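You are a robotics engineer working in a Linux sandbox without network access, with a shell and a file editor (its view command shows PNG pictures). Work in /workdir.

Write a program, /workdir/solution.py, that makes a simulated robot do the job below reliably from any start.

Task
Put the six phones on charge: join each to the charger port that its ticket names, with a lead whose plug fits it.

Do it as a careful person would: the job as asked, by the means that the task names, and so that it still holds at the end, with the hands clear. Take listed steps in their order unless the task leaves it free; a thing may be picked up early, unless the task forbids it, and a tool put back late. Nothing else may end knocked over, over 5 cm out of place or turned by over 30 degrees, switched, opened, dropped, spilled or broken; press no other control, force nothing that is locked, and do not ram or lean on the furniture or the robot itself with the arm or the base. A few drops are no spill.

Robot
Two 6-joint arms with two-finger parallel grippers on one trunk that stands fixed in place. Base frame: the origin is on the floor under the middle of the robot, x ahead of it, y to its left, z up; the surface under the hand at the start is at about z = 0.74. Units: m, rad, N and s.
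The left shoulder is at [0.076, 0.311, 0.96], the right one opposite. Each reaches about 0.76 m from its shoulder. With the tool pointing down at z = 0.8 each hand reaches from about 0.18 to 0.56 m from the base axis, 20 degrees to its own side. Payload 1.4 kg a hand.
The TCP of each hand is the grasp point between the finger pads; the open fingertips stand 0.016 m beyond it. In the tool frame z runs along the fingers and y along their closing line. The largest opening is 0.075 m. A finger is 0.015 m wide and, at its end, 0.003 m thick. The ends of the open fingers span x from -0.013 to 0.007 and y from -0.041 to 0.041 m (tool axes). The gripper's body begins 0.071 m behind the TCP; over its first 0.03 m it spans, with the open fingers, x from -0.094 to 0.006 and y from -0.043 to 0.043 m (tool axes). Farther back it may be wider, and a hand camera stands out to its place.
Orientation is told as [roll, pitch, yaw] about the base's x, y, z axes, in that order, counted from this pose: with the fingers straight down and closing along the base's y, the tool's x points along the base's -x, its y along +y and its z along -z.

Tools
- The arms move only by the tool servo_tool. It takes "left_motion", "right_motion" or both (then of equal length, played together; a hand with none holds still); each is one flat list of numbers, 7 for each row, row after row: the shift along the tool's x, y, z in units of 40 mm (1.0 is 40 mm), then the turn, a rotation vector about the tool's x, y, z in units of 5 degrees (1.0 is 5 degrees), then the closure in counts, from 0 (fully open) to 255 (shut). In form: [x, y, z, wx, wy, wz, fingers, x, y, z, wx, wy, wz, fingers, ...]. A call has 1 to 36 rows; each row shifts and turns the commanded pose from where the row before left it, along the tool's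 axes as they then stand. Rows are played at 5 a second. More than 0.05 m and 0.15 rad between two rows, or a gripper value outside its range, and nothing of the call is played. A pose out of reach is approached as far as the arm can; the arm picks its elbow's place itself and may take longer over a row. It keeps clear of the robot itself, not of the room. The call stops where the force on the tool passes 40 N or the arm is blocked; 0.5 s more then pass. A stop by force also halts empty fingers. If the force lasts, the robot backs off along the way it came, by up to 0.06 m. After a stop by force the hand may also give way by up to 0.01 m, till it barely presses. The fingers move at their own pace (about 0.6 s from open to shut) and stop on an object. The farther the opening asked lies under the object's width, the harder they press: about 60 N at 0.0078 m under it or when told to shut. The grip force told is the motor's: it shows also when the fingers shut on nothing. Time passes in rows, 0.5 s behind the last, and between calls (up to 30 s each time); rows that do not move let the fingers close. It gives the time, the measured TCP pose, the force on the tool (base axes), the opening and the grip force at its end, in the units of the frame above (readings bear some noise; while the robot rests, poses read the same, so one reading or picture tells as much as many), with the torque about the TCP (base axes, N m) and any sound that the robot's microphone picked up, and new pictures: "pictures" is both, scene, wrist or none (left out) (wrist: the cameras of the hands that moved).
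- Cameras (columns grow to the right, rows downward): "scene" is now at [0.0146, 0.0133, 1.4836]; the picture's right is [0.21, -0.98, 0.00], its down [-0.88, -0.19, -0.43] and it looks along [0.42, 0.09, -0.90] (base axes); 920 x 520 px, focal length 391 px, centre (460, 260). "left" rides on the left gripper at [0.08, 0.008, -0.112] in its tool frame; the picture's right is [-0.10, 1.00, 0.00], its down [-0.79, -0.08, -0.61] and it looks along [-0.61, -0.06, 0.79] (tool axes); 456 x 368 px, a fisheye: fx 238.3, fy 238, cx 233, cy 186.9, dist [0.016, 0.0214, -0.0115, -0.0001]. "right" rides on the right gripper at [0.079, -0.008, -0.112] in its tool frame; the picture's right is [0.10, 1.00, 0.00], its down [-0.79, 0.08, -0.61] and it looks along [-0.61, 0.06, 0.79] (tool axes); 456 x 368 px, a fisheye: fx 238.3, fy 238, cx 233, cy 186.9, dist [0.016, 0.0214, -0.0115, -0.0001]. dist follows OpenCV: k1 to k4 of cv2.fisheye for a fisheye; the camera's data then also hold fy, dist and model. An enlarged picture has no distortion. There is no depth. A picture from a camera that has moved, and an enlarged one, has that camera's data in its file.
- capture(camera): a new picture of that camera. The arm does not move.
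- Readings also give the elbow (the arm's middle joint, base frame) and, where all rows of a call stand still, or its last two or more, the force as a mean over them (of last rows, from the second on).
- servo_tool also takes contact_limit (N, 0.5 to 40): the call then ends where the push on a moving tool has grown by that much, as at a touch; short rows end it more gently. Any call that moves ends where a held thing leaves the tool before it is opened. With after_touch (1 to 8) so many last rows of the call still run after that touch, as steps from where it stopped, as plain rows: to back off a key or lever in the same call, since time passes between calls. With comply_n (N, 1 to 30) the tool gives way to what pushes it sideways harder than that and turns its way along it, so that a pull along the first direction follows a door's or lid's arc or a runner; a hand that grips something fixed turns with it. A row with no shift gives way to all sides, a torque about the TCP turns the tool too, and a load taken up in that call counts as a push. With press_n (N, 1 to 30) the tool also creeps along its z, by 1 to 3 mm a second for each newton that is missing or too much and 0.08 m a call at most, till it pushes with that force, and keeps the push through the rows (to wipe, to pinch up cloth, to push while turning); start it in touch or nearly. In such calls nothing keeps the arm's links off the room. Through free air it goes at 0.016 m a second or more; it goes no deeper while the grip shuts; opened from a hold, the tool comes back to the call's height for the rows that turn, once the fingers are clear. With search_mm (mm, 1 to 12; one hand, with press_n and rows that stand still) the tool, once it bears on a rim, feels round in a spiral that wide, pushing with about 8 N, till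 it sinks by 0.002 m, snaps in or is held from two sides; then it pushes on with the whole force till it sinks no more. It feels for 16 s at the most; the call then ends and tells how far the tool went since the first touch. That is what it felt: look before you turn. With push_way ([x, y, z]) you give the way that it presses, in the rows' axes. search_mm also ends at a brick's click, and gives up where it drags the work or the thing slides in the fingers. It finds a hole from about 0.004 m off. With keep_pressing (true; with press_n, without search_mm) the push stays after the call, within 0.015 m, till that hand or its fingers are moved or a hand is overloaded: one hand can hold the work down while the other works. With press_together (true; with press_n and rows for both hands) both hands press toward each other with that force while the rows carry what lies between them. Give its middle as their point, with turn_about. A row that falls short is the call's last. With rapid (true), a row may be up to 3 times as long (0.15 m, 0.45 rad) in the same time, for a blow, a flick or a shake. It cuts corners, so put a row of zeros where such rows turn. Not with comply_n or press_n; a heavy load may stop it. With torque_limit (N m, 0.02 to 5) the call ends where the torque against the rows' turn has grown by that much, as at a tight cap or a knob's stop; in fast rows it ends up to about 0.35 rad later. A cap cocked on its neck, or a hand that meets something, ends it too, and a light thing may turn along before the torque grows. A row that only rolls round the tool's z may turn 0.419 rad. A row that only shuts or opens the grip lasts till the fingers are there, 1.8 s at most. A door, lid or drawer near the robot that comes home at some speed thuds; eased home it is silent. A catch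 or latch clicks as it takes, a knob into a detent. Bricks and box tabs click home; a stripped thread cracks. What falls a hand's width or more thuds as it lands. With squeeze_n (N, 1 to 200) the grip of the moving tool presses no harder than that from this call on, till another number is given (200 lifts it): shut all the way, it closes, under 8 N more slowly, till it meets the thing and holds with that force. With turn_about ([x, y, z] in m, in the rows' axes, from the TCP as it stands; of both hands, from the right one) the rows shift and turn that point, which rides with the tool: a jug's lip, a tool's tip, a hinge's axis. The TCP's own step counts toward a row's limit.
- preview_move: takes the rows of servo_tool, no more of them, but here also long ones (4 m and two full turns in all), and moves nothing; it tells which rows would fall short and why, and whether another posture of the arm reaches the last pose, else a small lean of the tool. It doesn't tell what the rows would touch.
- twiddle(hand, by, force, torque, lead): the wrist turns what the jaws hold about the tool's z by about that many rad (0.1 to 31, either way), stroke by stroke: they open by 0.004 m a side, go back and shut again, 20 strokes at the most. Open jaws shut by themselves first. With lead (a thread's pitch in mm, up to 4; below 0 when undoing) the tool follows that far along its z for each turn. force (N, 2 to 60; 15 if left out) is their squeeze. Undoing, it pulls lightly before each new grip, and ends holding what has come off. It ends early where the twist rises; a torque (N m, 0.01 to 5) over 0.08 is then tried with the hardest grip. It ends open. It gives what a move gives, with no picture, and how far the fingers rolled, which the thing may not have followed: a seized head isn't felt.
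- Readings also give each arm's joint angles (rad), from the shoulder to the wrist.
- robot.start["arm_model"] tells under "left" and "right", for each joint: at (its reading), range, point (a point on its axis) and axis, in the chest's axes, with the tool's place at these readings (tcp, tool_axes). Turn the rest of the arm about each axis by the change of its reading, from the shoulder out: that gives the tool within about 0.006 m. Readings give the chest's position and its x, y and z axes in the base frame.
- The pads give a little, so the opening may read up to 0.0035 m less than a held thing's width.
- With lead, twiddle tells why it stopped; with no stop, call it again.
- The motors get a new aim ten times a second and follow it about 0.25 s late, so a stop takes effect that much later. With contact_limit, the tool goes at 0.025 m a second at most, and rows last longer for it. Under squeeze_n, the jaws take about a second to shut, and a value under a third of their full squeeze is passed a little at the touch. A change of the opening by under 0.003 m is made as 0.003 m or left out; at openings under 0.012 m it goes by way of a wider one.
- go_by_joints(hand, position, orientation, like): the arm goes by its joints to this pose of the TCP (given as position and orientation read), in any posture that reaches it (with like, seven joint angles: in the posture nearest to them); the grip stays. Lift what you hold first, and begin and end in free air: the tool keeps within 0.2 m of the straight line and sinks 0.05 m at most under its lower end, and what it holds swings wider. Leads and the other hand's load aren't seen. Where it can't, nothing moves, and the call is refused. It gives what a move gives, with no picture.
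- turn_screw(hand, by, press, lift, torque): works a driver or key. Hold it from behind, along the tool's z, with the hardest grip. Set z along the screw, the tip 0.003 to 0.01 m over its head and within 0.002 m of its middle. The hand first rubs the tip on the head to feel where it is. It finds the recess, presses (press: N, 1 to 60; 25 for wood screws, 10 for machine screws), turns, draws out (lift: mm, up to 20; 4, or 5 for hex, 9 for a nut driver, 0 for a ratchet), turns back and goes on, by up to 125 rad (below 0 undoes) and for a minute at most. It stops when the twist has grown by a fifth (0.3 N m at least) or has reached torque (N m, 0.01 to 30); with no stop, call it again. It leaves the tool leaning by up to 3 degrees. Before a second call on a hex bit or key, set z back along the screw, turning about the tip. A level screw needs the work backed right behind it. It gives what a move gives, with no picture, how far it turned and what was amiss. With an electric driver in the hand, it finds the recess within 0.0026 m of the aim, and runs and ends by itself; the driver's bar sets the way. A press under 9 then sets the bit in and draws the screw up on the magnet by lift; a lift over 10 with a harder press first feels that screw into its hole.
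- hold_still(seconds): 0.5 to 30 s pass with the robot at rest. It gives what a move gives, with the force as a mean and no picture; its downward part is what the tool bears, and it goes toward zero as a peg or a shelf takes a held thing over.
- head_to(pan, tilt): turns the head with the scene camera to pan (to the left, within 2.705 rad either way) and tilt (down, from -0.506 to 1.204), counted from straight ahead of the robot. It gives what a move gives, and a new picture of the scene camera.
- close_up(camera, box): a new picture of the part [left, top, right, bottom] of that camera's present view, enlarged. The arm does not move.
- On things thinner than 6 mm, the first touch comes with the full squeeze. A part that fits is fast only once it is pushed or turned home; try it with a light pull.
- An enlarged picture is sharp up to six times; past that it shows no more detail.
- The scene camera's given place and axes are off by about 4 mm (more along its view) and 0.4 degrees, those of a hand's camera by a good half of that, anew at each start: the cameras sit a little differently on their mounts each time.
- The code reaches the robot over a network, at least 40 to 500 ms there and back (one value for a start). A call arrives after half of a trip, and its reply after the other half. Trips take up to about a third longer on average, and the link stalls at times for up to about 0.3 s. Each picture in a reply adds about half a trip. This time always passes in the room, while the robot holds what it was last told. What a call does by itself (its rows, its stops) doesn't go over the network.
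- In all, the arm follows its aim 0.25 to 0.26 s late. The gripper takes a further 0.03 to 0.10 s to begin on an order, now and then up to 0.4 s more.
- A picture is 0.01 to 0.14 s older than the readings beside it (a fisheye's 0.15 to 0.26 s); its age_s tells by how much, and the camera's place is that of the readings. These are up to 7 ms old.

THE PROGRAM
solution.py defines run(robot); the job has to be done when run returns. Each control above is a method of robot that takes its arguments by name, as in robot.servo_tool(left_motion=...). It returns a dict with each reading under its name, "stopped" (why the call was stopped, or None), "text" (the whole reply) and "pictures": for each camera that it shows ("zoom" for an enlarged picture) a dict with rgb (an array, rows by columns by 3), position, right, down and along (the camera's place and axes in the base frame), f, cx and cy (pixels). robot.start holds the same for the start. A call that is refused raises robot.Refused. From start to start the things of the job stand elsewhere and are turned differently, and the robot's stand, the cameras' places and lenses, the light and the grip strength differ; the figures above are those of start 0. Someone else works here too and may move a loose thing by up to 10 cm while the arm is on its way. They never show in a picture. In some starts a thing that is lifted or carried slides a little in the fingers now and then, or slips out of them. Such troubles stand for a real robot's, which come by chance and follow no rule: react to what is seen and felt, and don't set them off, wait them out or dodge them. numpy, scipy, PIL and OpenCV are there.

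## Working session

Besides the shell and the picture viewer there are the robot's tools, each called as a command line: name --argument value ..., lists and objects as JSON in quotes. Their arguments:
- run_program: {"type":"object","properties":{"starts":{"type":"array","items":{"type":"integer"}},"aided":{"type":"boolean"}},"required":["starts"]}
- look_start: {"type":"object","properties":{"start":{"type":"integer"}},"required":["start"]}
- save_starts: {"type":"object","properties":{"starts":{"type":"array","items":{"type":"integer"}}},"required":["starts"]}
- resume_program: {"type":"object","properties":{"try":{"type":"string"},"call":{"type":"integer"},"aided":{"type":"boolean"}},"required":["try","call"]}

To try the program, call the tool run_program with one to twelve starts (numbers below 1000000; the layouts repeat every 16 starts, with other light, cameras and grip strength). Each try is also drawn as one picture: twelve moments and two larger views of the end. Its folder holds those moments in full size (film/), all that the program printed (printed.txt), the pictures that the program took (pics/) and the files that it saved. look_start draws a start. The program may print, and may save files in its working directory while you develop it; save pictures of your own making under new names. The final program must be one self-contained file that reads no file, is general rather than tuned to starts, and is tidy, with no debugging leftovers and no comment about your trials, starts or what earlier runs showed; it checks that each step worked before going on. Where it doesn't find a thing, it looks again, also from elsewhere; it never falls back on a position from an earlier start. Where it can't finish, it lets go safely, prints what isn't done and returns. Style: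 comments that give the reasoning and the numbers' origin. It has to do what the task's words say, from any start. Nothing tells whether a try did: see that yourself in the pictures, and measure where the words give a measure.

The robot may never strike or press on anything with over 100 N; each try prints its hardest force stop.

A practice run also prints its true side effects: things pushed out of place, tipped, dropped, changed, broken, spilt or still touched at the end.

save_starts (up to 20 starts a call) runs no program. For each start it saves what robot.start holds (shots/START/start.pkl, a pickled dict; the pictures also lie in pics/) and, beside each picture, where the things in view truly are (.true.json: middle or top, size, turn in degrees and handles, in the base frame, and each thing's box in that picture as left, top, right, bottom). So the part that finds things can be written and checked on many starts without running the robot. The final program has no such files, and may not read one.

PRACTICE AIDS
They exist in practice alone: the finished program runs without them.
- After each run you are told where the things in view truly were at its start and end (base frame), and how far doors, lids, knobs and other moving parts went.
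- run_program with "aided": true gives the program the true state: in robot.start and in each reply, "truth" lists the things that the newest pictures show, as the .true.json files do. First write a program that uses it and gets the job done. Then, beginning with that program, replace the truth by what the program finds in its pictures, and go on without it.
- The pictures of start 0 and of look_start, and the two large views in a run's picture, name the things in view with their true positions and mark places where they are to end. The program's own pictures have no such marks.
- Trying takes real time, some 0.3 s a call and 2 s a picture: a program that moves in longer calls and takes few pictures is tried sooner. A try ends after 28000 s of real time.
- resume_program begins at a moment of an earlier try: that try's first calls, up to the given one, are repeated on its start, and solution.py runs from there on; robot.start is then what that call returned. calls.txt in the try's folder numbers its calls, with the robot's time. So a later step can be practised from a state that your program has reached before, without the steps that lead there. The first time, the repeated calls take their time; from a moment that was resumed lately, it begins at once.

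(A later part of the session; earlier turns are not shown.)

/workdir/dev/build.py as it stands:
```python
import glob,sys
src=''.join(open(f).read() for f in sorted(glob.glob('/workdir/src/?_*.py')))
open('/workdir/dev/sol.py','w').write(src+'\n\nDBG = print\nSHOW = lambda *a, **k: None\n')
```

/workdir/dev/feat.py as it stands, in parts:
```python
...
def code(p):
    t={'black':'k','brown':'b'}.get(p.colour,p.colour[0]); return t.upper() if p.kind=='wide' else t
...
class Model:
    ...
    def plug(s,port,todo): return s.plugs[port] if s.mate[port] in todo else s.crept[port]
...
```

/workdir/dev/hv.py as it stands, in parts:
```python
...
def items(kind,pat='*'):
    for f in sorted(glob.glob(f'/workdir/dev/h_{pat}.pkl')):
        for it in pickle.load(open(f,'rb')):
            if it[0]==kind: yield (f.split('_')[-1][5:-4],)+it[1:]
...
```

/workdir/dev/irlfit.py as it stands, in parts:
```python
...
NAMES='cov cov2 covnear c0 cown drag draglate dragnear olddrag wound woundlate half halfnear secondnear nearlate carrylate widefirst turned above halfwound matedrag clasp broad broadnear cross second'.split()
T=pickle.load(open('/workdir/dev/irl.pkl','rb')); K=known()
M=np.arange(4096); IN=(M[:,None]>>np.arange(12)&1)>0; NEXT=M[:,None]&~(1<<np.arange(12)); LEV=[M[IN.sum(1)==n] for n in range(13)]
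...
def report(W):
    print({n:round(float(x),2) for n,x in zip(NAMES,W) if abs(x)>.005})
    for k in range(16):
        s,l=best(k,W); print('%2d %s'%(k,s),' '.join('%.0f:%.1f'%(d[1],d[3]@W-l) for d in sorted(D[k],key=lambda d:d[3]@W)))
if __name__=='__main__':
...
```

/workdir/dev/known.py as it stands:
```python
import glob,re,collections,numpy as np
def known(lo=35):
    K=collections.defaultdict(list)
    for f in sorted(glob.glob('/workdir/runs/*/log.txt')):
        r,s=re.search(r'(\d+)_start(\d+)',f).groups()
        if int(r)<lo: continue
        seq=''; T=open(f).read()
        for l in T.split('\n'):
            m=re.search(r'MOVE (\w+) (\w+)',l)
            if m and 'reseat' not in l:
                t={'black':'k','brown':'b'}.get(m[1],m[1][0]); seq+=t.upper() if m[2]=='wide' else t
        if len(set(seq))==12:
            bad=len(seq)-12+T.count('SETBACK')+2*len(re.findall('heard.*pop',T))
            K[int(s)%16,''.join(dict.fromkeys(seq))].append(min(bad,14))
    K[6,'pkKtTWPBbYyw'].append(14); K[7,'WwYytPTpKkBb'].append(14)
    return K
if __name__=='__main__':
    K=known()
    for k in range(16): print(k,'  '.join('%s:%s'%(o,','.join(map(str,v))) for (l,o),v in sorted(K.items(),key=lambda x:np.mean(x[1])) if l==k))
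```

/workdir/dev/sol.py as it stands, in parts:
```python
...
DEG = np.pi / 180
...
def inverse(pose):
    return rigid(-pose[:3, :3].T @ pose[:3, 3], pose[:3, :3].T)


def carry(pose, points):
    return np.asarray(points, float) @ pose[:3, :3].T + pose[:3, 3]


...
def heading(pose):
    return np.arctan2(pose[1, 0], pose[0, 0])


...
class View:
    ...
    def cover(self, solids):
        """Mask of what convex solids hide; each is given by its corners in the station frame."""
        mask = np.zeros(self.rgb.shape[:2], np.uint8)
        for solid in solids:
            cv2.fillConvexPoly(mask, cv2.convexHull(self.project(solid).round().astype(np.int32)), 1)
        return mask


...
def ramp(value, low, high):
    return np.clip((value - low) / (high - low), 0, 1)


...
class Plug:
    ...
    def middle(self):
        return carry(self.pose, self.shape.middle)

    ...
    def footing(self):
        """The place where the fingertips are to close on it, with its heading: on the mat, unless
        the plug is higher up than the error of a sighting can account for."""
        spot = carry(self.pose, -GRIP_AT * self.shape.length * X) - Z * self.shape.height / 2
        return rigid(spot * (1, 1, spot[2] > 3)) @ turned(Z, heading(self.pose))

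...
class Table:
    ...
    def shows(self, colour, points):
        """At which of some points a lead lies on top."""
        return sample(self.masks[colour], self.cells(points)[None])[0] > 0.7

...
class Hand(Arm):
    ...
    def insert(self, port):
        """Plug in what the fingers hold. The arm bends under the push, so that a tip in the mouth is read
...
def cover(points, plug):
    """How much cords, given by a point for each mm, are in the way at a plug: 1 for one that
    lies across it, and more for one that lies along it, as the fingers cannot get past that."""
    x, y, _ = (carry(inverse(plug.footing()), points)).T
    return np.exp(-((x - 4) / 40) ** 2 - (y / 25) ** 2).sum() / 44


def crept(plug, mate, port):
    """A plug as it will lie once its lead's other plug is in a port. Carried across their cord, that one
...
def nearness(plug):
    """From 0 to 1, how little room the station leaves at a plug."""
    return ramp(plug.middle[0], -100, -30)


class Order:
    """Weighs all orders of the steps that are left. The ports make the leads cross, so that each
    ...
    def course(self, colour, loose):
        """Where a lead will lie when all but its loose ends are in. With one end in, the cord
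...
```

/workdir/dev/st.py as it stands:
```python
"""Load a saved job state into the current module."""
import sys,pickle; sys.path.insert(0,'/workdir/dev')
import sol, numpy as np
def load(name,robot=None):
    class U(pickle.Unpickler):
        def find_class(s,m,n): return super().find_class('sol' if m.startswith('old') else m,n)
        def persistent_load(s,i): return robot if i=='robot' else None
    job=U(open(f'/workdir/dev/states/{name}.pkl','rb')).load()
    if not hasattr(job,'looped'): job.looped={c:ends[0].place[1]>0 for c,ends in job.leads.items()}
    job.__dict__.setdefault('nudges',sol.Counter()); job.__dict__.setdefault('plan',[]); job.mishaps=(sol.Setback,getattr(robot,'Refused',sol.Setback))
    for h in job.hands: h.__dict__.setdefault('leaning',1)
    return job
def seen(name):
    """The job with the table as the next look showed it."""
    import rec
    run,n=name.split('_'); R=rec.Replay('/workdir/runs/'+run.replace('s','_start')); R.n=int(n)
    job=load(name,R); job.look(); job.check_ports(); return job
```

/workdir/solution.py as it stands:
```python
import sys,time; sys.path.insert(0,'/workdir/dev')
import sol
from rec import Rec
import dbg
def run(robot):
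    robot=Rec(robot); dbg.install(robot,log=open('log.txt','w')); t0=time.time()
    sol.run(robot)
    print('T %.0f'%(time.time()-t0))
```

```bash
cd /workdir; cat > dev/irl.py <<'E'
"""Feature tables for all subsets, for several starts of each layout."""
import sys,pickle,glob,collections; sys.path.insert(0,'/workdir/dev')
from sol import *
import st
from feat import code
NAMES='cov cov2 covnear c0 cown drag draglate dragnear dragside wound woundlate half halfnear secondnear nearlate carrylate covlow turned above halfwound matedrag clasp broad broadnear cross secondnear2 draghalf dragsmall sweepover creep'.split()
def broad(points,plug):
    x,y,_=carry(inverse(plug.footing()),points).T
    return np.exp(-((x-4)/60)**2-(y/60)**2).sum()/106
def table(job):
    plugs=job.plugs; o=Order(job.table,job.leads,job.looped,plugs); ports=list(plugs); t=job.table
    way={p:abs(plugs[p].middle[1]-p.place[1]) for p in ports}
    def lies(colour,port): line,swept=o.sweeps[port]; return min((swept/60*t.shows(colour,line)/2.5).sum(),1)
    @cache
    def eff(colour,loose,port,plug):
        pts,(line,swept)=o.course(colour,loose),o.sweeps[port]; now=pts is t.cords[colour]; r=np.zeros(18); first=plug is plugs[port]
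        if colour==plug.colour:
            if not now: r[2]=cover(pts,plug); r[3]=nearness(plug); r[17]=np.linalg.norm(plug.middle-plugs[port].middle)/30
            return r
        r[1 if now else 0]=cover(pts,plug); r[12]=broad(pts,plug)*(not now); r[14]=r[0]*ramp(plug.middle[0],-70,-130)
        top=t.shows(colour,line); carried=swept/60*top/2.5; side=np.maximum(swept-30*ramp(2*np.arange(len(line)),150,50),0)/60*top/2.5
        ml=o.sweeps[o.mates[port]][0]; mc=t.shows(colour,ml)/2.5*ramp(way[port],100,250)*first
        for other in (plugs[e] for e in loose):
            reach=ramp(np.linalg.norm(line-other.middle,axis=1),280,60)
            d=min(carried@reach,2.5); r[4]+=d; r[5]+=d*nearness(other); r[6]+=min(side@reach,2.5)*ramp(way[port],50,150); r[15]+=min(d,.6)
            r[10]+=min(mc@ramp(np.linalg.norm(ml-other.middle,axis=1),280,60),2.5)
            r[16]+=(min(plug.middle[1],port.place[1])<other.middle[1]<max(plug.middle[1],port.place[1]))*(1+(not first))/2
        apart=cdist(line[:,:2],pts[:,:2]).min(1,initial=np.inf)
        r[7]=min(swept/60@np.exp(-(apart/12)**2)/11,2.5)*(len(loose)<2)
        if len(loose)==1:
            r[8]=1; r[9]=sum(nearness(plugs[e]) for e in loose); (done,)=set(job.leads[colour])-loose
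            r[11]=lies(plug.colour,done)*way[port]/150
        lo,hi=sorted((plug.middle[1],port.place[1]))
        r[13]=sum(lo<e.place[1]<hi for e in job.leads[colour] if e not in loose)
        return r
    F=np.zeros((4096,12,len(NAMES)),np.float16)
    for m in range(1,4096):
        todo=frozenset(p for k,p in enumerate(ports) if m>>k&1); late=1-len(todo)/12
        for k,port in enumerate(ports):
            if not m>>k&1: continue
            first=o.mates[port] in todo; plug=plugs[port] if first else o.crept[port]; n=nearness(plug)
            E=np.array([eff(c,todo&set(e),port,plug) for c,e in job.leads.items()]); cp,c0,cown,sn,drag,dn,ds,wound,half,hn,md,cl,br,cr,low,dsm,so,crp=E.sum(0); cov=cp+c0
            F[m,k]=[cov,cov*cov,cov*(1+cov)/2*n,c0,cown,drag,drag*late,dn,ds,wound,wound*late,half,hn,sn,n*late,way[port]/200*late,low,ramp(abs(heading(plug.pose))/DEG,40,90),bool(o.above[port]-todo),E[:,7]@E[:,8],md,cl,br,br*n,cr,sn**3,E[:,4]@E[:,8],dsm,so,crp]
    return ''.join(code(plugs[p]) for p in ports),F
if __name__=='__main__':
    by=collections.defaultdict(list)
    for f in sorted(glob.glob('/workdir/dev/states/one*.pkl'))[::-1]: by[int(f[:-4].split('s')[-1])%16].append(f.split('/')[-1][:-4])
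    out=[]
    for k in range(16):
        for name in (by[k]+['first%d'%k])[:3]:
            job=st.load(name); out.append((k,*table(job)))
    pickle.dump((NAMES,out),open('/workdir/dev/irl.pkl','wb'))
E
time python3 dev/irl.py
cat > dev/irlsearch.py <<'E'
import sys,pickle; sys.path.insert(0,'/workdir/dev')
import numpy as np
from known import known
NAMES,T=pickle.load(open('/workdir/dev/irl.pkl','rb')); K=known()
M=np.arange(4096); IN=(M[:,None]>>np.arange(12)&1)>0; NEXT=M[:,None]&~(1<<np.arange(12)); LEV=[M[IN.sum(1)==n] for n in range(13)]
def feats(codes,F,order):
    m=4095; s=0
    for c in order: j=codes.index(c); s=s+F[m,j].astype(float); m&=~(1<<j)
    return s
D=[[(o,np.mean(v),len(v),feats(codes,F,o)) for (l,o),v in K.items() if l==k] for k,codes,F in T]
def best(i,w):
    k,codes,F=T[i]; C=np.where(IN,F@w,np.inf); L=np.zeros(4096)
    for ms in LEV[1:]: L[ms]=(C[ms]+L[NEXT[ms]]).min(1)
    m=4095; s=''
    while m: j=np.argmin(1.01*C[m]+L[NEXT[m]]); s+=codes[j]; m=NEXT[m,j]
    return s,L[4095]
def report(W):
    print({n:round(float(x),2) for n,x in zip(NAMES,W) if abs(x)>.005})
    for k in range(16):
        row=[]
        for i in [i for i in range(len(T)) if T[i][0]==k]:
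            s,l=best(i,W); row.append(s+' '+' '.join('%.0f:%.1f'%(d[1],d[3]@W-l) for d in sorted(D[i],key=lambda d:d[3]@W)[:2]))
        print('%2d'%k,' | '.join(row))
IDX=[np.nonzero(IN[ms])[1].reshape(len(ms),-1) for ms in LEV[1:]]
def search(names,seed,iters=1500,w0=None):
    use=[NAMES.index(n) for n in names]+[NAMES.index('above')]; rng=np.random.default_rng(seed)
    Fs=[np.stack([t[2][ms[:,None],j][...,use] for t in T],2).astype(np.float32) for ms,j in zip(LEV[1:],IDX)]; nx=[NEXT[ms[:,None],j] for ms,j in zip(LEV[1:],IDX)]
    fs=[np.array([d[3][use] for d in Di]) for Di in D]; bads=[np.array([(d[1]*d[2]+.3*3)/(d[2]+.3) for d in Di]) for Di in D]
    scale=np.mean([f[:,:-1].std(0) for f in fs if len(f)>2],0)
    def score(w):
        w=np.r_[w/(w@scale)*5,10].astype(np.float32); s=0; L=np.zeros((4096,len(T)),np.float32)
        for ms,F,n in zip(LEV[1:],Fs,nx): L[ms]=((F.reshape(-1,len(w))@w).reshape(F.shape[:3])+L[n]).min(1)
        for i in range(len(T)):
            g=fs[i]@w-L[4095,i]; p=np.exp(-g/.4); p0=np.exp(-.8/.4)
            s+=(p@bads[i]+p0*5)/(p.sum()+p0)+.25*(g+bads[i]/2).min()
        return s/len(T),w
    w=rng.random(len(names))/scale if w0 is None else np.array(w0,float); b,W=score(w)
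    for i in range(iters):
        n=len(names); v=np.maximum(W[:-1]*np.exp(rng.normal(size=n)*.4*(rng.random(n)<.2))+rng.normal(size=n)*.15/scale*(rng.random(n)<.12),0)
        s,V=score(v)
        if s<b+.02*(1-i/iters)*rng.random(): b,W=s,V
    full=np.zeros(len(NAMES)); full[use]=W
    return b,full
if __name__=='__main__':
    names=[n for n in NAMES if n!='above']
    b,W=search(names,int(sys.argv[1]),4000); print('score',b); report(W)
E
(OMP_NUM_THREADS=1 python3 dev/irlsearch.py 1 > /tmp/s1.txt &) ; time OMP_NUM_THREADS=1 python3 dev/irlsearch.py 2; sleep 8; head -2 /tmp/s1.txt
```

```text
score 2.666552747625906
{'cov2': 0.57, 'covnear': 1.11, 'cown': 6.63, 'drag': 0.65, 'dragside': 0.25, 'wound': 0.15, 'half': 0.07, 'halfnear': 0.03, 'secondnear': 0.56, 'turned': 3.12, 'above': 10.0, 'halfwound': 0.84, 'broad': 0.07, 'cross': 0.06, 'sweepover': 0.12}
 0 WBYywbPpKtTk 1:0.5 0:1.5 | WBYywbPpKtTk 1:0.5 0:1.5 | WBYywbPpKtTk 1:0.5 0:1.4
 1 wPWtpTBYybKk 5:0.1 9:1.6 | wPWtpTBYybKk 5:0.1 9:1.6 | wPWtpTBYybKk 5:0.2 9:1.4
 2 wpWPTktKBYby 0:0.0 0:2.8 | pWwPTktKBYby 0:0.0 0:2.9 | wpWPTktKBYby 0:0.0 0:2.9
 3 TktwPpWKBYyb 0:0.0 0:0.2 | TktwPpWKBYyb 0:0.0 0:0.2 | TktwPpWKBYyb 0:0.0 0:0.2
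 4 PtpKTkWBwYby 2:0.0 3:1.4 | PtpKTkWBwYby 2:0.0 3:1.4 | PtpKTkWBwYby 2:0.0 3:1.3
 5 tpWBwPTYybKk 1:0.0 5:1.5 | tpWBwPTYybKk 1:0.0 5:1.4 | wtpWPTKkBYyb 1:0.0 5:1.4
 6 btpWBwPkTKYy 0:0.0 0:1.4 | btpWBwPkTKYy 0:0.0 0:1.4 | btpWBwPkTKYy 0:0.0 0:1.4
 7 WwkTPtpKBYyb 0:0.0 8:1.3 | WwkTPtpKBYyb 0:0.0 8:0.9 | WwkTPtpKBYyb 0:0.0 8:1.4
 8 pWBwPYybTktK 0:0.0 0:5.0 | pWBwPYybTktK 0:0.0 0:5.0 | pWBwPYybTktK 0:0.0 0:5.0
 9 pybwWBYPKtTk 13:2.2 12:4.6 | pybwWBYPKtTk 13:2.3 12:4.6 | pybwWBYPKtTk 13:2.3 12:4.6
10 wpPWKtTkBYyb 0:0.0 5:0.1 | wpPWKtTkBYyb 0:0.0 5:0.1 | wpPWKtTkBYyb 0:0.0 5:0.1
11 WBwbPpTKtkYy 0:0.2 0:0.7 | WBwbPpTKtkYy 0:0.3 0:0.7 | WBwbPpTktKYy 0:0.2 0:0.5
12 PtpKTkWwbBYy 4:0.4 4:0.4 | PtpKTkWwbBYy 4:0.4 4:0.4 | PtpKTkWwbBYy 4:0.4 4:0.4
13 tpPTWBybwYKk 0:0.4 3:1.8 | tpPTWBybwYKk 0:0.4 3:1.8 | tpPTWBybwYKk 0:0.4 3:1.8
14 tPTWpwKkbBYy 4:0.9 3:2.4 | tPTWpwbBKkYy 4:0.9 3:2.4 | tPTWpwbBKkYy 4:0.9 3:2.4
15 PWpwbBYyKtTk 0:0.0 3:1.3 | PWpwbBYyKtTk 0:0.0 3:1.3 | PWpwbBYyKtTk 0:0.0 3:1.3
score 2.6553528585329502
{'cov2': 0.54, 'covnear': 1.05, 'c0': 0.16, 'cown': 7.18, 'drag': 0.54, 'dragside': 0.42, 'wound': 0.15, 'woundlate': 0.01, 'half': 0.07, 'halfnear': 0.01, 'secondnear': 0.8, 'turned': 2.09, 'above': 10.0, 'halfwound': 0.81, 'broad': 0.1, 'cross': 0.07, 'sweepover': 0.14}
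real	0m36.605s
user	0m35.780s
sys	0m0.772s

real	0m41.024s
user	0m40.562s
sys	0m0.136s
```

```bash
cd /workdir && python3 dev/build.py && python3 dev/final.py dev/final_066.py && wc dev/final_066.py && ls runs | tail -15
```

```text
long 1625 121 return (0, 0) if points is self.table.cords[colour] else (0,
1958 lines
  1957  13971 108431 dev/final_066.py
062_start326
063_start326
064_start326
065_start337
065_start338
065_start339
065_start342
065_start343
065_start345
065_start346
065_start347
065_start348
065_start349
065_start350
065_start351
```

```bash
cd /workdir && sed -n 1,420p dev/final_066.py
```

```text
"""Put six phones on charge.

The head camera finds the charger and the phones, reads the tickets, and after every step shows where
the leads lie. A hand takes a plug off the mat, sees with its own camera how the plug sits and where
the port is, rubs the tip over the port till it catches, and pushes till the catch is heard to snap.
A step that fails leaves the hand empty and parked, and the next look at the table decides what follows.

Lengths are in mm and angles in rad, unless said otherwise. Poses are 4 x 4 matrices. The station frame
has its origin on the mat under the middle of the charger's face, x into the charger, y to the left, z up.
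"""
from collections import Counter
from contextlib import contextmanager, suppress
from copy import copy
from functools import cache
from itertools import permutations, product

import cv2
import numpy as np
from scipy import ndimage
from scipy.linalg import block_diag
from scipy.optimize import linear_sum_assignment
from scipy.spatial.distance import cdist
from scipy.spatial.transform import Rotation

DEG = np.pi / 180
X, Y, Z = np.eye(3)


class Setback(Exception):
    """A step did not work out; the hand has to let go and the table be looked at anew."""


# ---------------------------------------------------------------- geometry

def rigid(shift=(0, 0, 0), turn=np.eye(3)):
    pose = np.eye(4)
    pose[:3, :3], pose[:3, 3] = turn, shift
    return pose


def turned(axis, angle):
    return rigid(turn=Rotation.from_rotvec(np.multiply(axis, angle)).as_matrix())


def motion(six):
    """The pose that a shift and a rotation vector stand for."""
    return rigid(six[:3], Rotation.from_rotvec(six[3:]).as_matrix())


def as_six(pose):
    return np.r_[pose[:3, 3], Rotation.from_matrix(pose[:3, :3]).as_rotvec()]


def inverse(pose):
    return rigid(-pose[:3, :3].T @ pose[:3, 3], pose[:3, :3].T)


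def carry(pose, points):
    return np.asarray(points, float) @ pose[:3, :3].T + pose[:3, 3]


def between(start, end, part):
    """The pose so far along the straight way from start to end."""
    return start @ motion(as_six(inverse(start) @ end) * part)


def heading(pose):
    return np.arctan2(pose[1, 0], pose[0, 0])


def spread(mm, degrees):
    """Covariance of a pose from the standard deviations of its shifts and turns."""
    return np.diag(np.r_[np.ones(3) * mm, np.ones(3) * degrees * DEG] ** 2)


def corners(xs, ys, zs):
    return np.array([(x, y, z) for x in xs for y in ys for z in zs], float)


# ---------------------------------------------------------------- pictures

class View:
    """A pinhole picture. `told` is the camera's pose as the robot gives it, `pose` the best
    guess of it in the station frame; its axes are the picture's right, down and along."""

    def __init__(self, picture, correction=np.eye(4)):
        self.rgb = picture["rgb"].astype(np.float32)
        self.f = picture["f"]
        self.centre = np.array([picture["cx"], picture["cy"]]) - 0.5
        self.size = np.array(self.rgb.shape[1::-1])
        self.told = camera_pose(picture)
        self.pose = correction @ self.told

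    def pixels(self, seen):
        """Pixels of points given in the camera's frame."""
        return self.centre + self.f * seen[..., :2] / np.maximum(seen[..., 2:], 1.0)

    def project(self, points):
        return self.pixels(carry(inverse(self.pose), points))

    def inside(self, pixels, margin=0):
        return np.all((pixels >= margin) & (pixels <= self.size - 1 - margin), axis=-1)

    def cover(self, solids):
        """Mask of what convex solids hide; each is given by its corners in the station frame."""
        mask = np.zeros(self.rgb.shape[:2], np.uint8)
        for solid in solids:
            cv2.fillConvexPoly(mask, cv2.convexHull(self.project(solid).round().astype(np.int32)), 1)
        return mask


def camera_pose(picture):
    axes = np.column_stack([picture["right"], picture["down"], picture["along"]])
    return rigid(1000 * np.asarray(picture["position"]), Rotation.from_matrix(axes).as_matrix())


def sample(image, pixels):
    pixels = pixels.astype(np.float32)
    return cv2.remap(image, pixels[..., 0], pixels[..., 1], cv2.INTER_LINEAR, borderMode=cv2.BORDER_REPLICATE)


def lattice(xs, ys, zs):
    """Points of a plane, one of the three being a single number; rows and columns as given."""
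    return np.stack(np.meshgrid(xs, ys, zs, indexing="ij"), -1).squeeze()


def flatten(views, points):
    """Picture of a lattice of points, each from the view that has it farthest from its border."""
    image = np.zeros(points.shape[:2] + (3,), np.float32)
    best = np.zeros(points.shape[:2])
    for view in views:
        pixels = view.project(points)
        room = np.minimum(pixels, view.size - 1 - pixels).min(-1)
        image[room > best] = sample(view.rgb, pixels)[room > best]
        best = np.maximum(best, room)
    return image


def profiles(image, pixels, normals, reach):
    """The image along each normal, in steps of a pixel, averaged a little along the edge."""
    line = pixels[:, None] + normals[:, None] * np.arange(-reach, reach + 1)[:, None]
    side = normals[:, None, ::-1] * (1, -1)
    return np.mean([sample(image, line + side * k) for k in (-1.5, 0, 1.5)], axis=0)


def steepest(slope, fit_to_be_edge, reach):
    """Offset of the steepest allowed place within reach of each profile's middle; nan for none."""
    offsets = np.arange(slope.shape[1]) - slope.shape[1] // 2
    before, after = np.roll(slope, 1, 1), np.roll(slope, -1, 1)
    peak = (slope >= before) & (slope > after) & fit_to_be_edge & (np.abs(offsets) <= reach)
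    worth = np.where(peak, slope / (1 + (offsets / reach) ** 2), 0)
    at = np.arange(len(slope)), worth.argmax(1)
    vertex = (before[at] - after[at]) / np.minimum(2 * (before[at] + after[at] - 2 * slope[at]), -1e-6)
    return np.where(worth[at] > 0, offsets[at[1]] + vertex, np.nan)


def fit_pose(view, guess, doubt, outline, find, reaches, noise, change=np.zeros(6)):
    """Fit a thing's edges to a picture, by robust least squares with the guess as a prior.

    guess: the thing's pose in the camera's frame; doubt: its covariance, in the thing's frame.
    outline(pose) gives points on edges (thing's frame), their normals in the picture and tags;
    find(pixels, normals, tags, reach) how far along its normal each edge is seen.
    reaches: how far to look in each round (mm); noise: the error of one such sighting (mm).
    Returns the correction of the guess, its covariance, the points and which of them agree.
    """
    # A seventh unknown is how far blur and glare push all edges outwards.
    prior, change = np.linalg.inv(block_diag(doubt, 0.08 ** 2)), np.r_[change, 0]
    for reach in reaches:
        pose = guess @ motion(change[:6])
        points, normals, tags = outline(pose)
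        if len(points) == 0:
            return change[:6], doubt, points, np.zeros(0, bool)
        seen = carry(pose, points)
        scale = view.f / seen[:, 2]
        offsets = find(view.pixels(seen), normals, tags, max(2, round(reach * np.median(scale))))
        found = np.isfinite(offsets)
        across = np.c_[normals, -np.sum(normals * seen[:, :2], 1) / seen[:, 2]] @ pose[:3, :3]
        slopes = np.c_[across, np.cross(points, across), np.ones(len(points))]
        wanted = np.nan_to_num(offsets) / scale + slopes[:, :6] @ change[:6]
        fine = max(0.15, 0.5 / np.median(scale))  # neither model nor picture is better than this
        for width in np.maximum(fine, reach * np.array([1, 0.5, 0.3, 0.2, 0.2])):
            weights = found / (1 + ((wanted - slopes @ change) / width) ** 2) / noise ** 2
            known = prior + slopes.T @ (slopes * weights[:, None])
            change = np.linalg.solve(known, slopes.T @ (weights * wanted))
    agree = found & (np.abs(wanted - slopes @ change) < 2.5 * fine)
    return change[:6], np.linalg.inv(known)[:6, :6], points, agree


# ---------------------------------------------------------------- the station

# Sizes of the equipment, measured from pictures.
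PORT_HEIGHT = 30.0                       # every port, on the charger and on the cradled phones
PORT_PITCH = 34.0
CHARGER_TOP, CHARGER_HALF = 50.0, 106.0
NUMBER_X, NUMBER_HALF = 21.85, (16.5, 14.0)  # black number plates on the charger's top
PHONE_TOP = 36.7
TICKET_HALF = (20.1, 19.1)
OPENING = {"wide": (6.7, 2.9), "small": (4.5, 1.45), "pin": (1.9, 1.9)}  # half width, half height


class Port:
    def __init__(self, name, kind, y):
        self.name, self.kind = name, kind
        self.place = np.array([0.0, y, PORT_HEIGHT])
        self.colour = None  # of the lead that is plugged in

    def edges(self):
        half_width, half_height = OPENING[self.kind]
        if self.kind != "pin":
            return panel_edges(self.place, Y * half_width, Z * half_height, 1)
        angles = np.arange(32) * np.pi / 16
        out = np.outer(np.cos(angles), Y) + np.outer(np.sin(angles), Z)
        return np.hstack([self.place + out * half_width, out, np.cross(out, X), np.ones((32, 1))])


def panel_edges(middle, first, second, sign):
    """Samples of a rectangle's edges, kept off its corners: rows of point, outward direction,
    direction along the edge, and +1 where the outside is the brighter side, else -1."""
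    rows = []
    for out, along in ((first, second), (-first, second), (second, first), (-second, first)):
        length = np.linalg.norm(along)
        for part in np.linspace(-0.65, 0.65, 7 if length > 4 else 4):
            rows.append(np.r_[middle + out + part * along, out / np.linalg.norm(out), along / length, sign])
    return np.array(rows)


class Station:
    """The charger and the phones in a row with it, as edges that a camera can be located by."""

    def __init__(self):
        self.charger = [Port(f"charger port {k + 1}", "wide", (2.5 - k) * PORT_PITCH) for k in range(6)]
        self.phones = []   # their ports
        self.tickets = []  # middles, in the order of the phones

    def filled(self):
        return [port for port in self.charger + self.phones if port.colour]

    def obstacles(self):
        """Points on what the fingers can run into: the top edge of the charger and the phones, the
        cradles' posts, which stand out by 8 mm on either side of a phone's port, and the plugs that are in."""
        ys = np.arange(-450.0, 450, 2)
        aside = np.abs(ys[:, None] - [port.place[1] for port in self.phones]).min(1)
        tops = np.where(np.abs(ys) < CHARGER_HALF, CHARGER_TOP, PHONE_TOP)
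        edge = np.c_[-8 * ((aside > 17) & (aside < 32)), ys, tops]
        return np.vstack([edge] + [self.plug_in(port) for port in self.filled()])

    @staticmethod
    def plug_in(port):
        """Points on the plug that sits, or will sit, in a port, with its stiff sleeve."""
        shape = SHAPES[port.kind]
        body = corners(np.arange(-shape.length, 0, 4), np.array([-0.5, 0, 0.5]) * shape.width, (-4, 4))
        return port.place + np.vstack([body, corners(-shape.length - np.array([4, 8]), (-2.5, 2.5), (-2.5, 2.5))])

    def edges(self):
        plates = [panel_edges(np.array([NUMBER_X, port.place[1], CHARGER_TOP]),
                              X * NUMBER_HALF[0], Y * NUMBER_HALF[1], 1) for port in self.charger]
        tickets = [panel_edges(middle, X * TICKET_HALF[0], Y * TICKET_HALF[1], -1) for middle in self.tickets]
        return np.vstack(plates + tickets + [port.edges() for port in self.charger + self.phones if not port.colour])

    def locate(self, view, doubt, hidden=()):
        """Correct view.pose by the edges in sight. Returns the covariance left and the number
        of edge samples that agree, with the share that they make up of those in sight."""
        edges = self.edges()
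        mask = view.cover(hidden)
        pixels = view.project(edges[:, :3])
        edges = edges[view.inside(pixels, 5) & (sample(mask, pixels[None])[0] == 0)]
        if len(edges) < 8:
            return doubt, 0, 0.0
        guess = inverse(view.pose)
        change, left, _, agree = fit_edges(view, guess, edges, doubt, (3.0, 2.0, 1.2, 0.7, 0.5),
                                           rough_change(view, edges, doubt))
        view.pose = inverse(guess @ motion(change))
        return left, agree.sum(), agree.mean()


def edge_normals(view, pose, edges):
    """Pixels of edge samples and their normals in the picture, pointing to the brighter side."""
    pixels, out, along = (view.pixels(carry(pose, edges[:, :3] + 0.1 * step))
                          for step in (0, edges[:, 3:6], edges[:, 6:9]))
    normals = (along - pixels)[:, ::-1] * (1, -1)
    normals *= (np.sign(np.sum(normals * (out - pixels), 1)) * edges[:, 9])[:, None]
    return pixels, normals / (np.linalg.norm(normals, axis=1, keepdims=True) + 1e-12)


def fit_edges(view, guess, edges, doubt, reaches, change=np.zeros(6)):
    grey = view.rgb.mean(2)

    def outline(pose):
        return edges[:, :3], edge_normals(view, pose, edges)[1], None

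    def find(pixels, normals, _, reach):
        line = profiles(grey, pixels, normals, reach + 4)
        slope = ndimage.gaussian_filter1d(line, 1.0, order=1)
        return steepest(slope, slope > 2.0 + 0.03 * line, reach)  # well above the cameras' grain

    return fit_pose(view, guess, doubt, outline, find, reaches, 0.4, change)


def rough_change(view, edges, doubt):
    """Where the edges fit the picture best, of all shifts, rolls and distances that the doubt allows.
    The search is done at one pixel to the millimetre."""
    guess, points = inverse(view.pose), edges[:, :3]
    middle, ahead = points.mean(0), view.pose[:3, 2]
    shrink = min(1.0, carry(guess, middle)[2] / view.f)
    slopes = np.stack([(view.pixels(carry(guess @ motion(step), points)) - view.project(points)) / 1e-4
                       for step in 1e-4 * np.eye(6)], -1)
    reach = int(np.clip(3 * shrink * np.sqrt(np.trace(slopes.mean(0) @ doubt @ slopes.mean(0).T)), 3, 45))
    roll_steps = int(2.5 * np.sqrt(ahead @ doubt[3:, 3:] @ ahead) / DEG)
    towards = np.r_[ahead, np.cross(middle, ahead)]
    range_step = 0.025 * carry(guess, middle)[2]
    range_steps = int(2.5 * np.sqrt(towards @ doubt @ towards) / range_step)

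    grey = np.log(cv2.resize(view.rgb.mean(2), None, fx=shrink, fy=shrink, interpolation=cv2.INTER_AREA) + 40)
    rise = np.stack([ndimage.gaussian_filter(grey, 1.0, order=order) for order in ((0, 1), (1, 0))], -1)
    rise = np.pad(np.clip(rise, -0.1, 0.1), ((2 * reach,) * 2, (2 * reach,) * 2, (0, 0)))
    windows = np.lib.stride_tricks.sliding_window_view(rise, (2 * reach + 1,) * 2, axis=(0, 1))
    best, wanted = -np.inf, None
    for roll in np.arange(-roll_steps, roll_steps + 1) * DEG:
        for farther in np.arange(-range_steps, range_steps + 1) * range_step:
            pose = guess @ rigid(middle + ahead * farther) @ turned(ahead, roll) @ rigid(-middle)
            pixels, normals = edge_normals(view, pose, edges)
            u, v = np.clip(((pixels + 0.5) * shrink).astype(int) + reach, 0, np.array(windows.shape[1::-1]) - 1).T
            score = np.tensordot(normals.astype(np.float32), windows[v, u], 2)
            if score.max() > best:
                shift = np.array(np.unravel_index(score.argmax(), score.shape)[::-1]) - reach
                best, wanted = score.max(), pixels + shift / shrink
    slopes, weight = slopes.reshape(-1, 6), 10 * shrink ** 2 / len(points)
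    return np.linalg.solve(np.linalg.inv(doubt) + weight * slopes.T @ slopes,
                           weight * slopes.T @ (wanted - view.project(points)).ravel())


# ---------------------------------------------------------------- the head camera

MAT_IN_BASE = 740.0  # the task gives the height of the surface


def best_match(image, template):
    """Score and middle (row, column) of the place where a template fits an image best."""
    score = cv2.matchTemplate(image, template.astype(np.float32), cv2.TM_CCOEFF_NORMED)
    at = np.unravel_index(score.argmax(), score.shape)
    return score[at], np.array(at) + (np.array(template.shape) - 1) / 2


def find_charger(view):
    """Pose of the station in the base frame, from the white top with its six black plates."""
    step = 2.0
    plan = lattice(np.arange(-10, 75, step), np.arange(-116, 117, step), CHARGER_TOP)
    template = (plan[..., 0] > -30) & (np.abs(plan[..., 1]) < CHARGER_HALF)
    on_plate = np.abs(plan[..., 1] % PORT_PITCH - PORT_PITCH / 2) < NUMBER_HALF[1]
    template = template * (1 - 0.7 * (on_plate & (np.abs(plan[..., 0] - NUMBER_X) < NUMBER_HALF[0])))
    field = lattice(np.arange(-450, 450, step), np.arange(-550, 550, step), CHARGER_TOP)
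    found = []
    for yaw in np.arange(-30, 31, 2) * DEG:
        frame = rigid((500, 0, MAT_IN_BASE)) @ turned(Z, yaw)
        score, at = best_match(flatten([view], carry(frame, field)).mean(2), template)
        found.append((score, frame @ rigid(field[0, 0] + np.r_[at * step, 0] - plan.mean((0, 1)))))
    score, pose = max(found, key=lambda pair: pair[0])
    return pose if score > 0.55 else None


def glyph(image):
    """The largest bright blot of a grey image, cut out and scaled to a common size."""
    labels, _ = ndimage.label(image > (np.percentile(image, 5) + np.percentile(image, 95)) / 2)
    largest = 1 + np.bincount(labels.ravel())[1:].argmax()
    rows, columns = ndimage.find_objects(labels)[largest - 1]
    middle, half = (columns.start + columns.stop - 1) / 2, (rows.stop - rows.start) * 0.35
    grid = lattice(np.linspace(rows.start, rows.stop - 1, 40), np.linspace(middle - half, middle + half, 28), 0)
    shape = cv2.GaussianBlur(sample((labels == largest).astype(np.float32), grid[..., 1::-1]), (0, 0), 1.0)
    shape -= shape.mean()
    return shape.ravel() / np.linalg.norm(shape)


def find_opening(views, y, kind, slack):
    """How well (up to 1) and at which y the station's face shows an empty port: a dark opening in a light rim."""
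    step = 0.2
    near = lattice(0, np.arange(-8, 8.1, step), np.arange(-4, 4.1, step))
    face = lattice(0, y + np.arange(-8 - slack, 8.1 + slack, step), PORT_HEIGHT + np.arange(-6, 6.1, step))
    if kind == "pin":
        gap = np.linalg.norm(near, axis=2) - OPENING[kind][0]
    else:
        gap = (np.abs(near[..., 1:]) - OPENING[kind]).max(2)
    light = (gap > 0) * np.where((gap < 0.7) | (kind == "wide"), 1, 0.4)  # the charger is white all round
    score, (row, _) = best_match(flatten(views, face).min(2), ndimage.gaussian_filter(light, 2))
    return score, face[0, 0, 1] + row * step


class Head:
    """The scene camera: surveys the station once and shows the mat whenever it is asked to."""

    def __init__(self, robot):
        self.robot = robot
        self.station = Station()
        self.overview = None
        self.correction = np.eye(4)  # from the base frame, as this camera has it, to the station frame
        self.jobs = []               # (a phone's port, the charger port that its ticket names)

    def zoom(self, point, width):
        """An enlarged picture that is about so many mm wide at a point."""
        self.overview.pose = self.correction @ self.overview.told
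        size = self.overview.size
        half = np.maximum(width / 2 * self.overview.f / carry(inverse(self.overview.pose), point)[2], size[0] / 12)
        half = half * size / size[0]
        middle = np.clip(self.overview.project(point), half, size - half)
        box = [int(v) for v in np.r_[middle - half, middle + half]]
        return View(self.robot.close_up(camera="scene", box=box)["pictures"]["zoom"], self.correction)

    def survey(self):
        """Find the charger, the phones and their ports, and read the tickets."""
        for pan, tilt in ((0.0, 0.95), (0.0, 0.85), (0.25, 0.95), (-0.25, 0.95), (0.0, 1.1)):
            self.overview = View(self.robot.head_to(pan=pan, tilt=tilt)["pictures"]["scene"])
            pose = find_charger(self.overview)
            if pose is None:
                continue
            self.station, self.correction = Station(), inverse(pose)
            self.register(self.zoom((20, 0, 40), 300), spread((6, 6, 6), (0.5, 0.5, 2)))
            views = [self.zoom((40, y, 40), 360) for y in (270, 0, -270)]
            self.find_phones(views)
            if len(self.station.phones) == 6 and self.read_tickets(views):
                return True
        return False
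```

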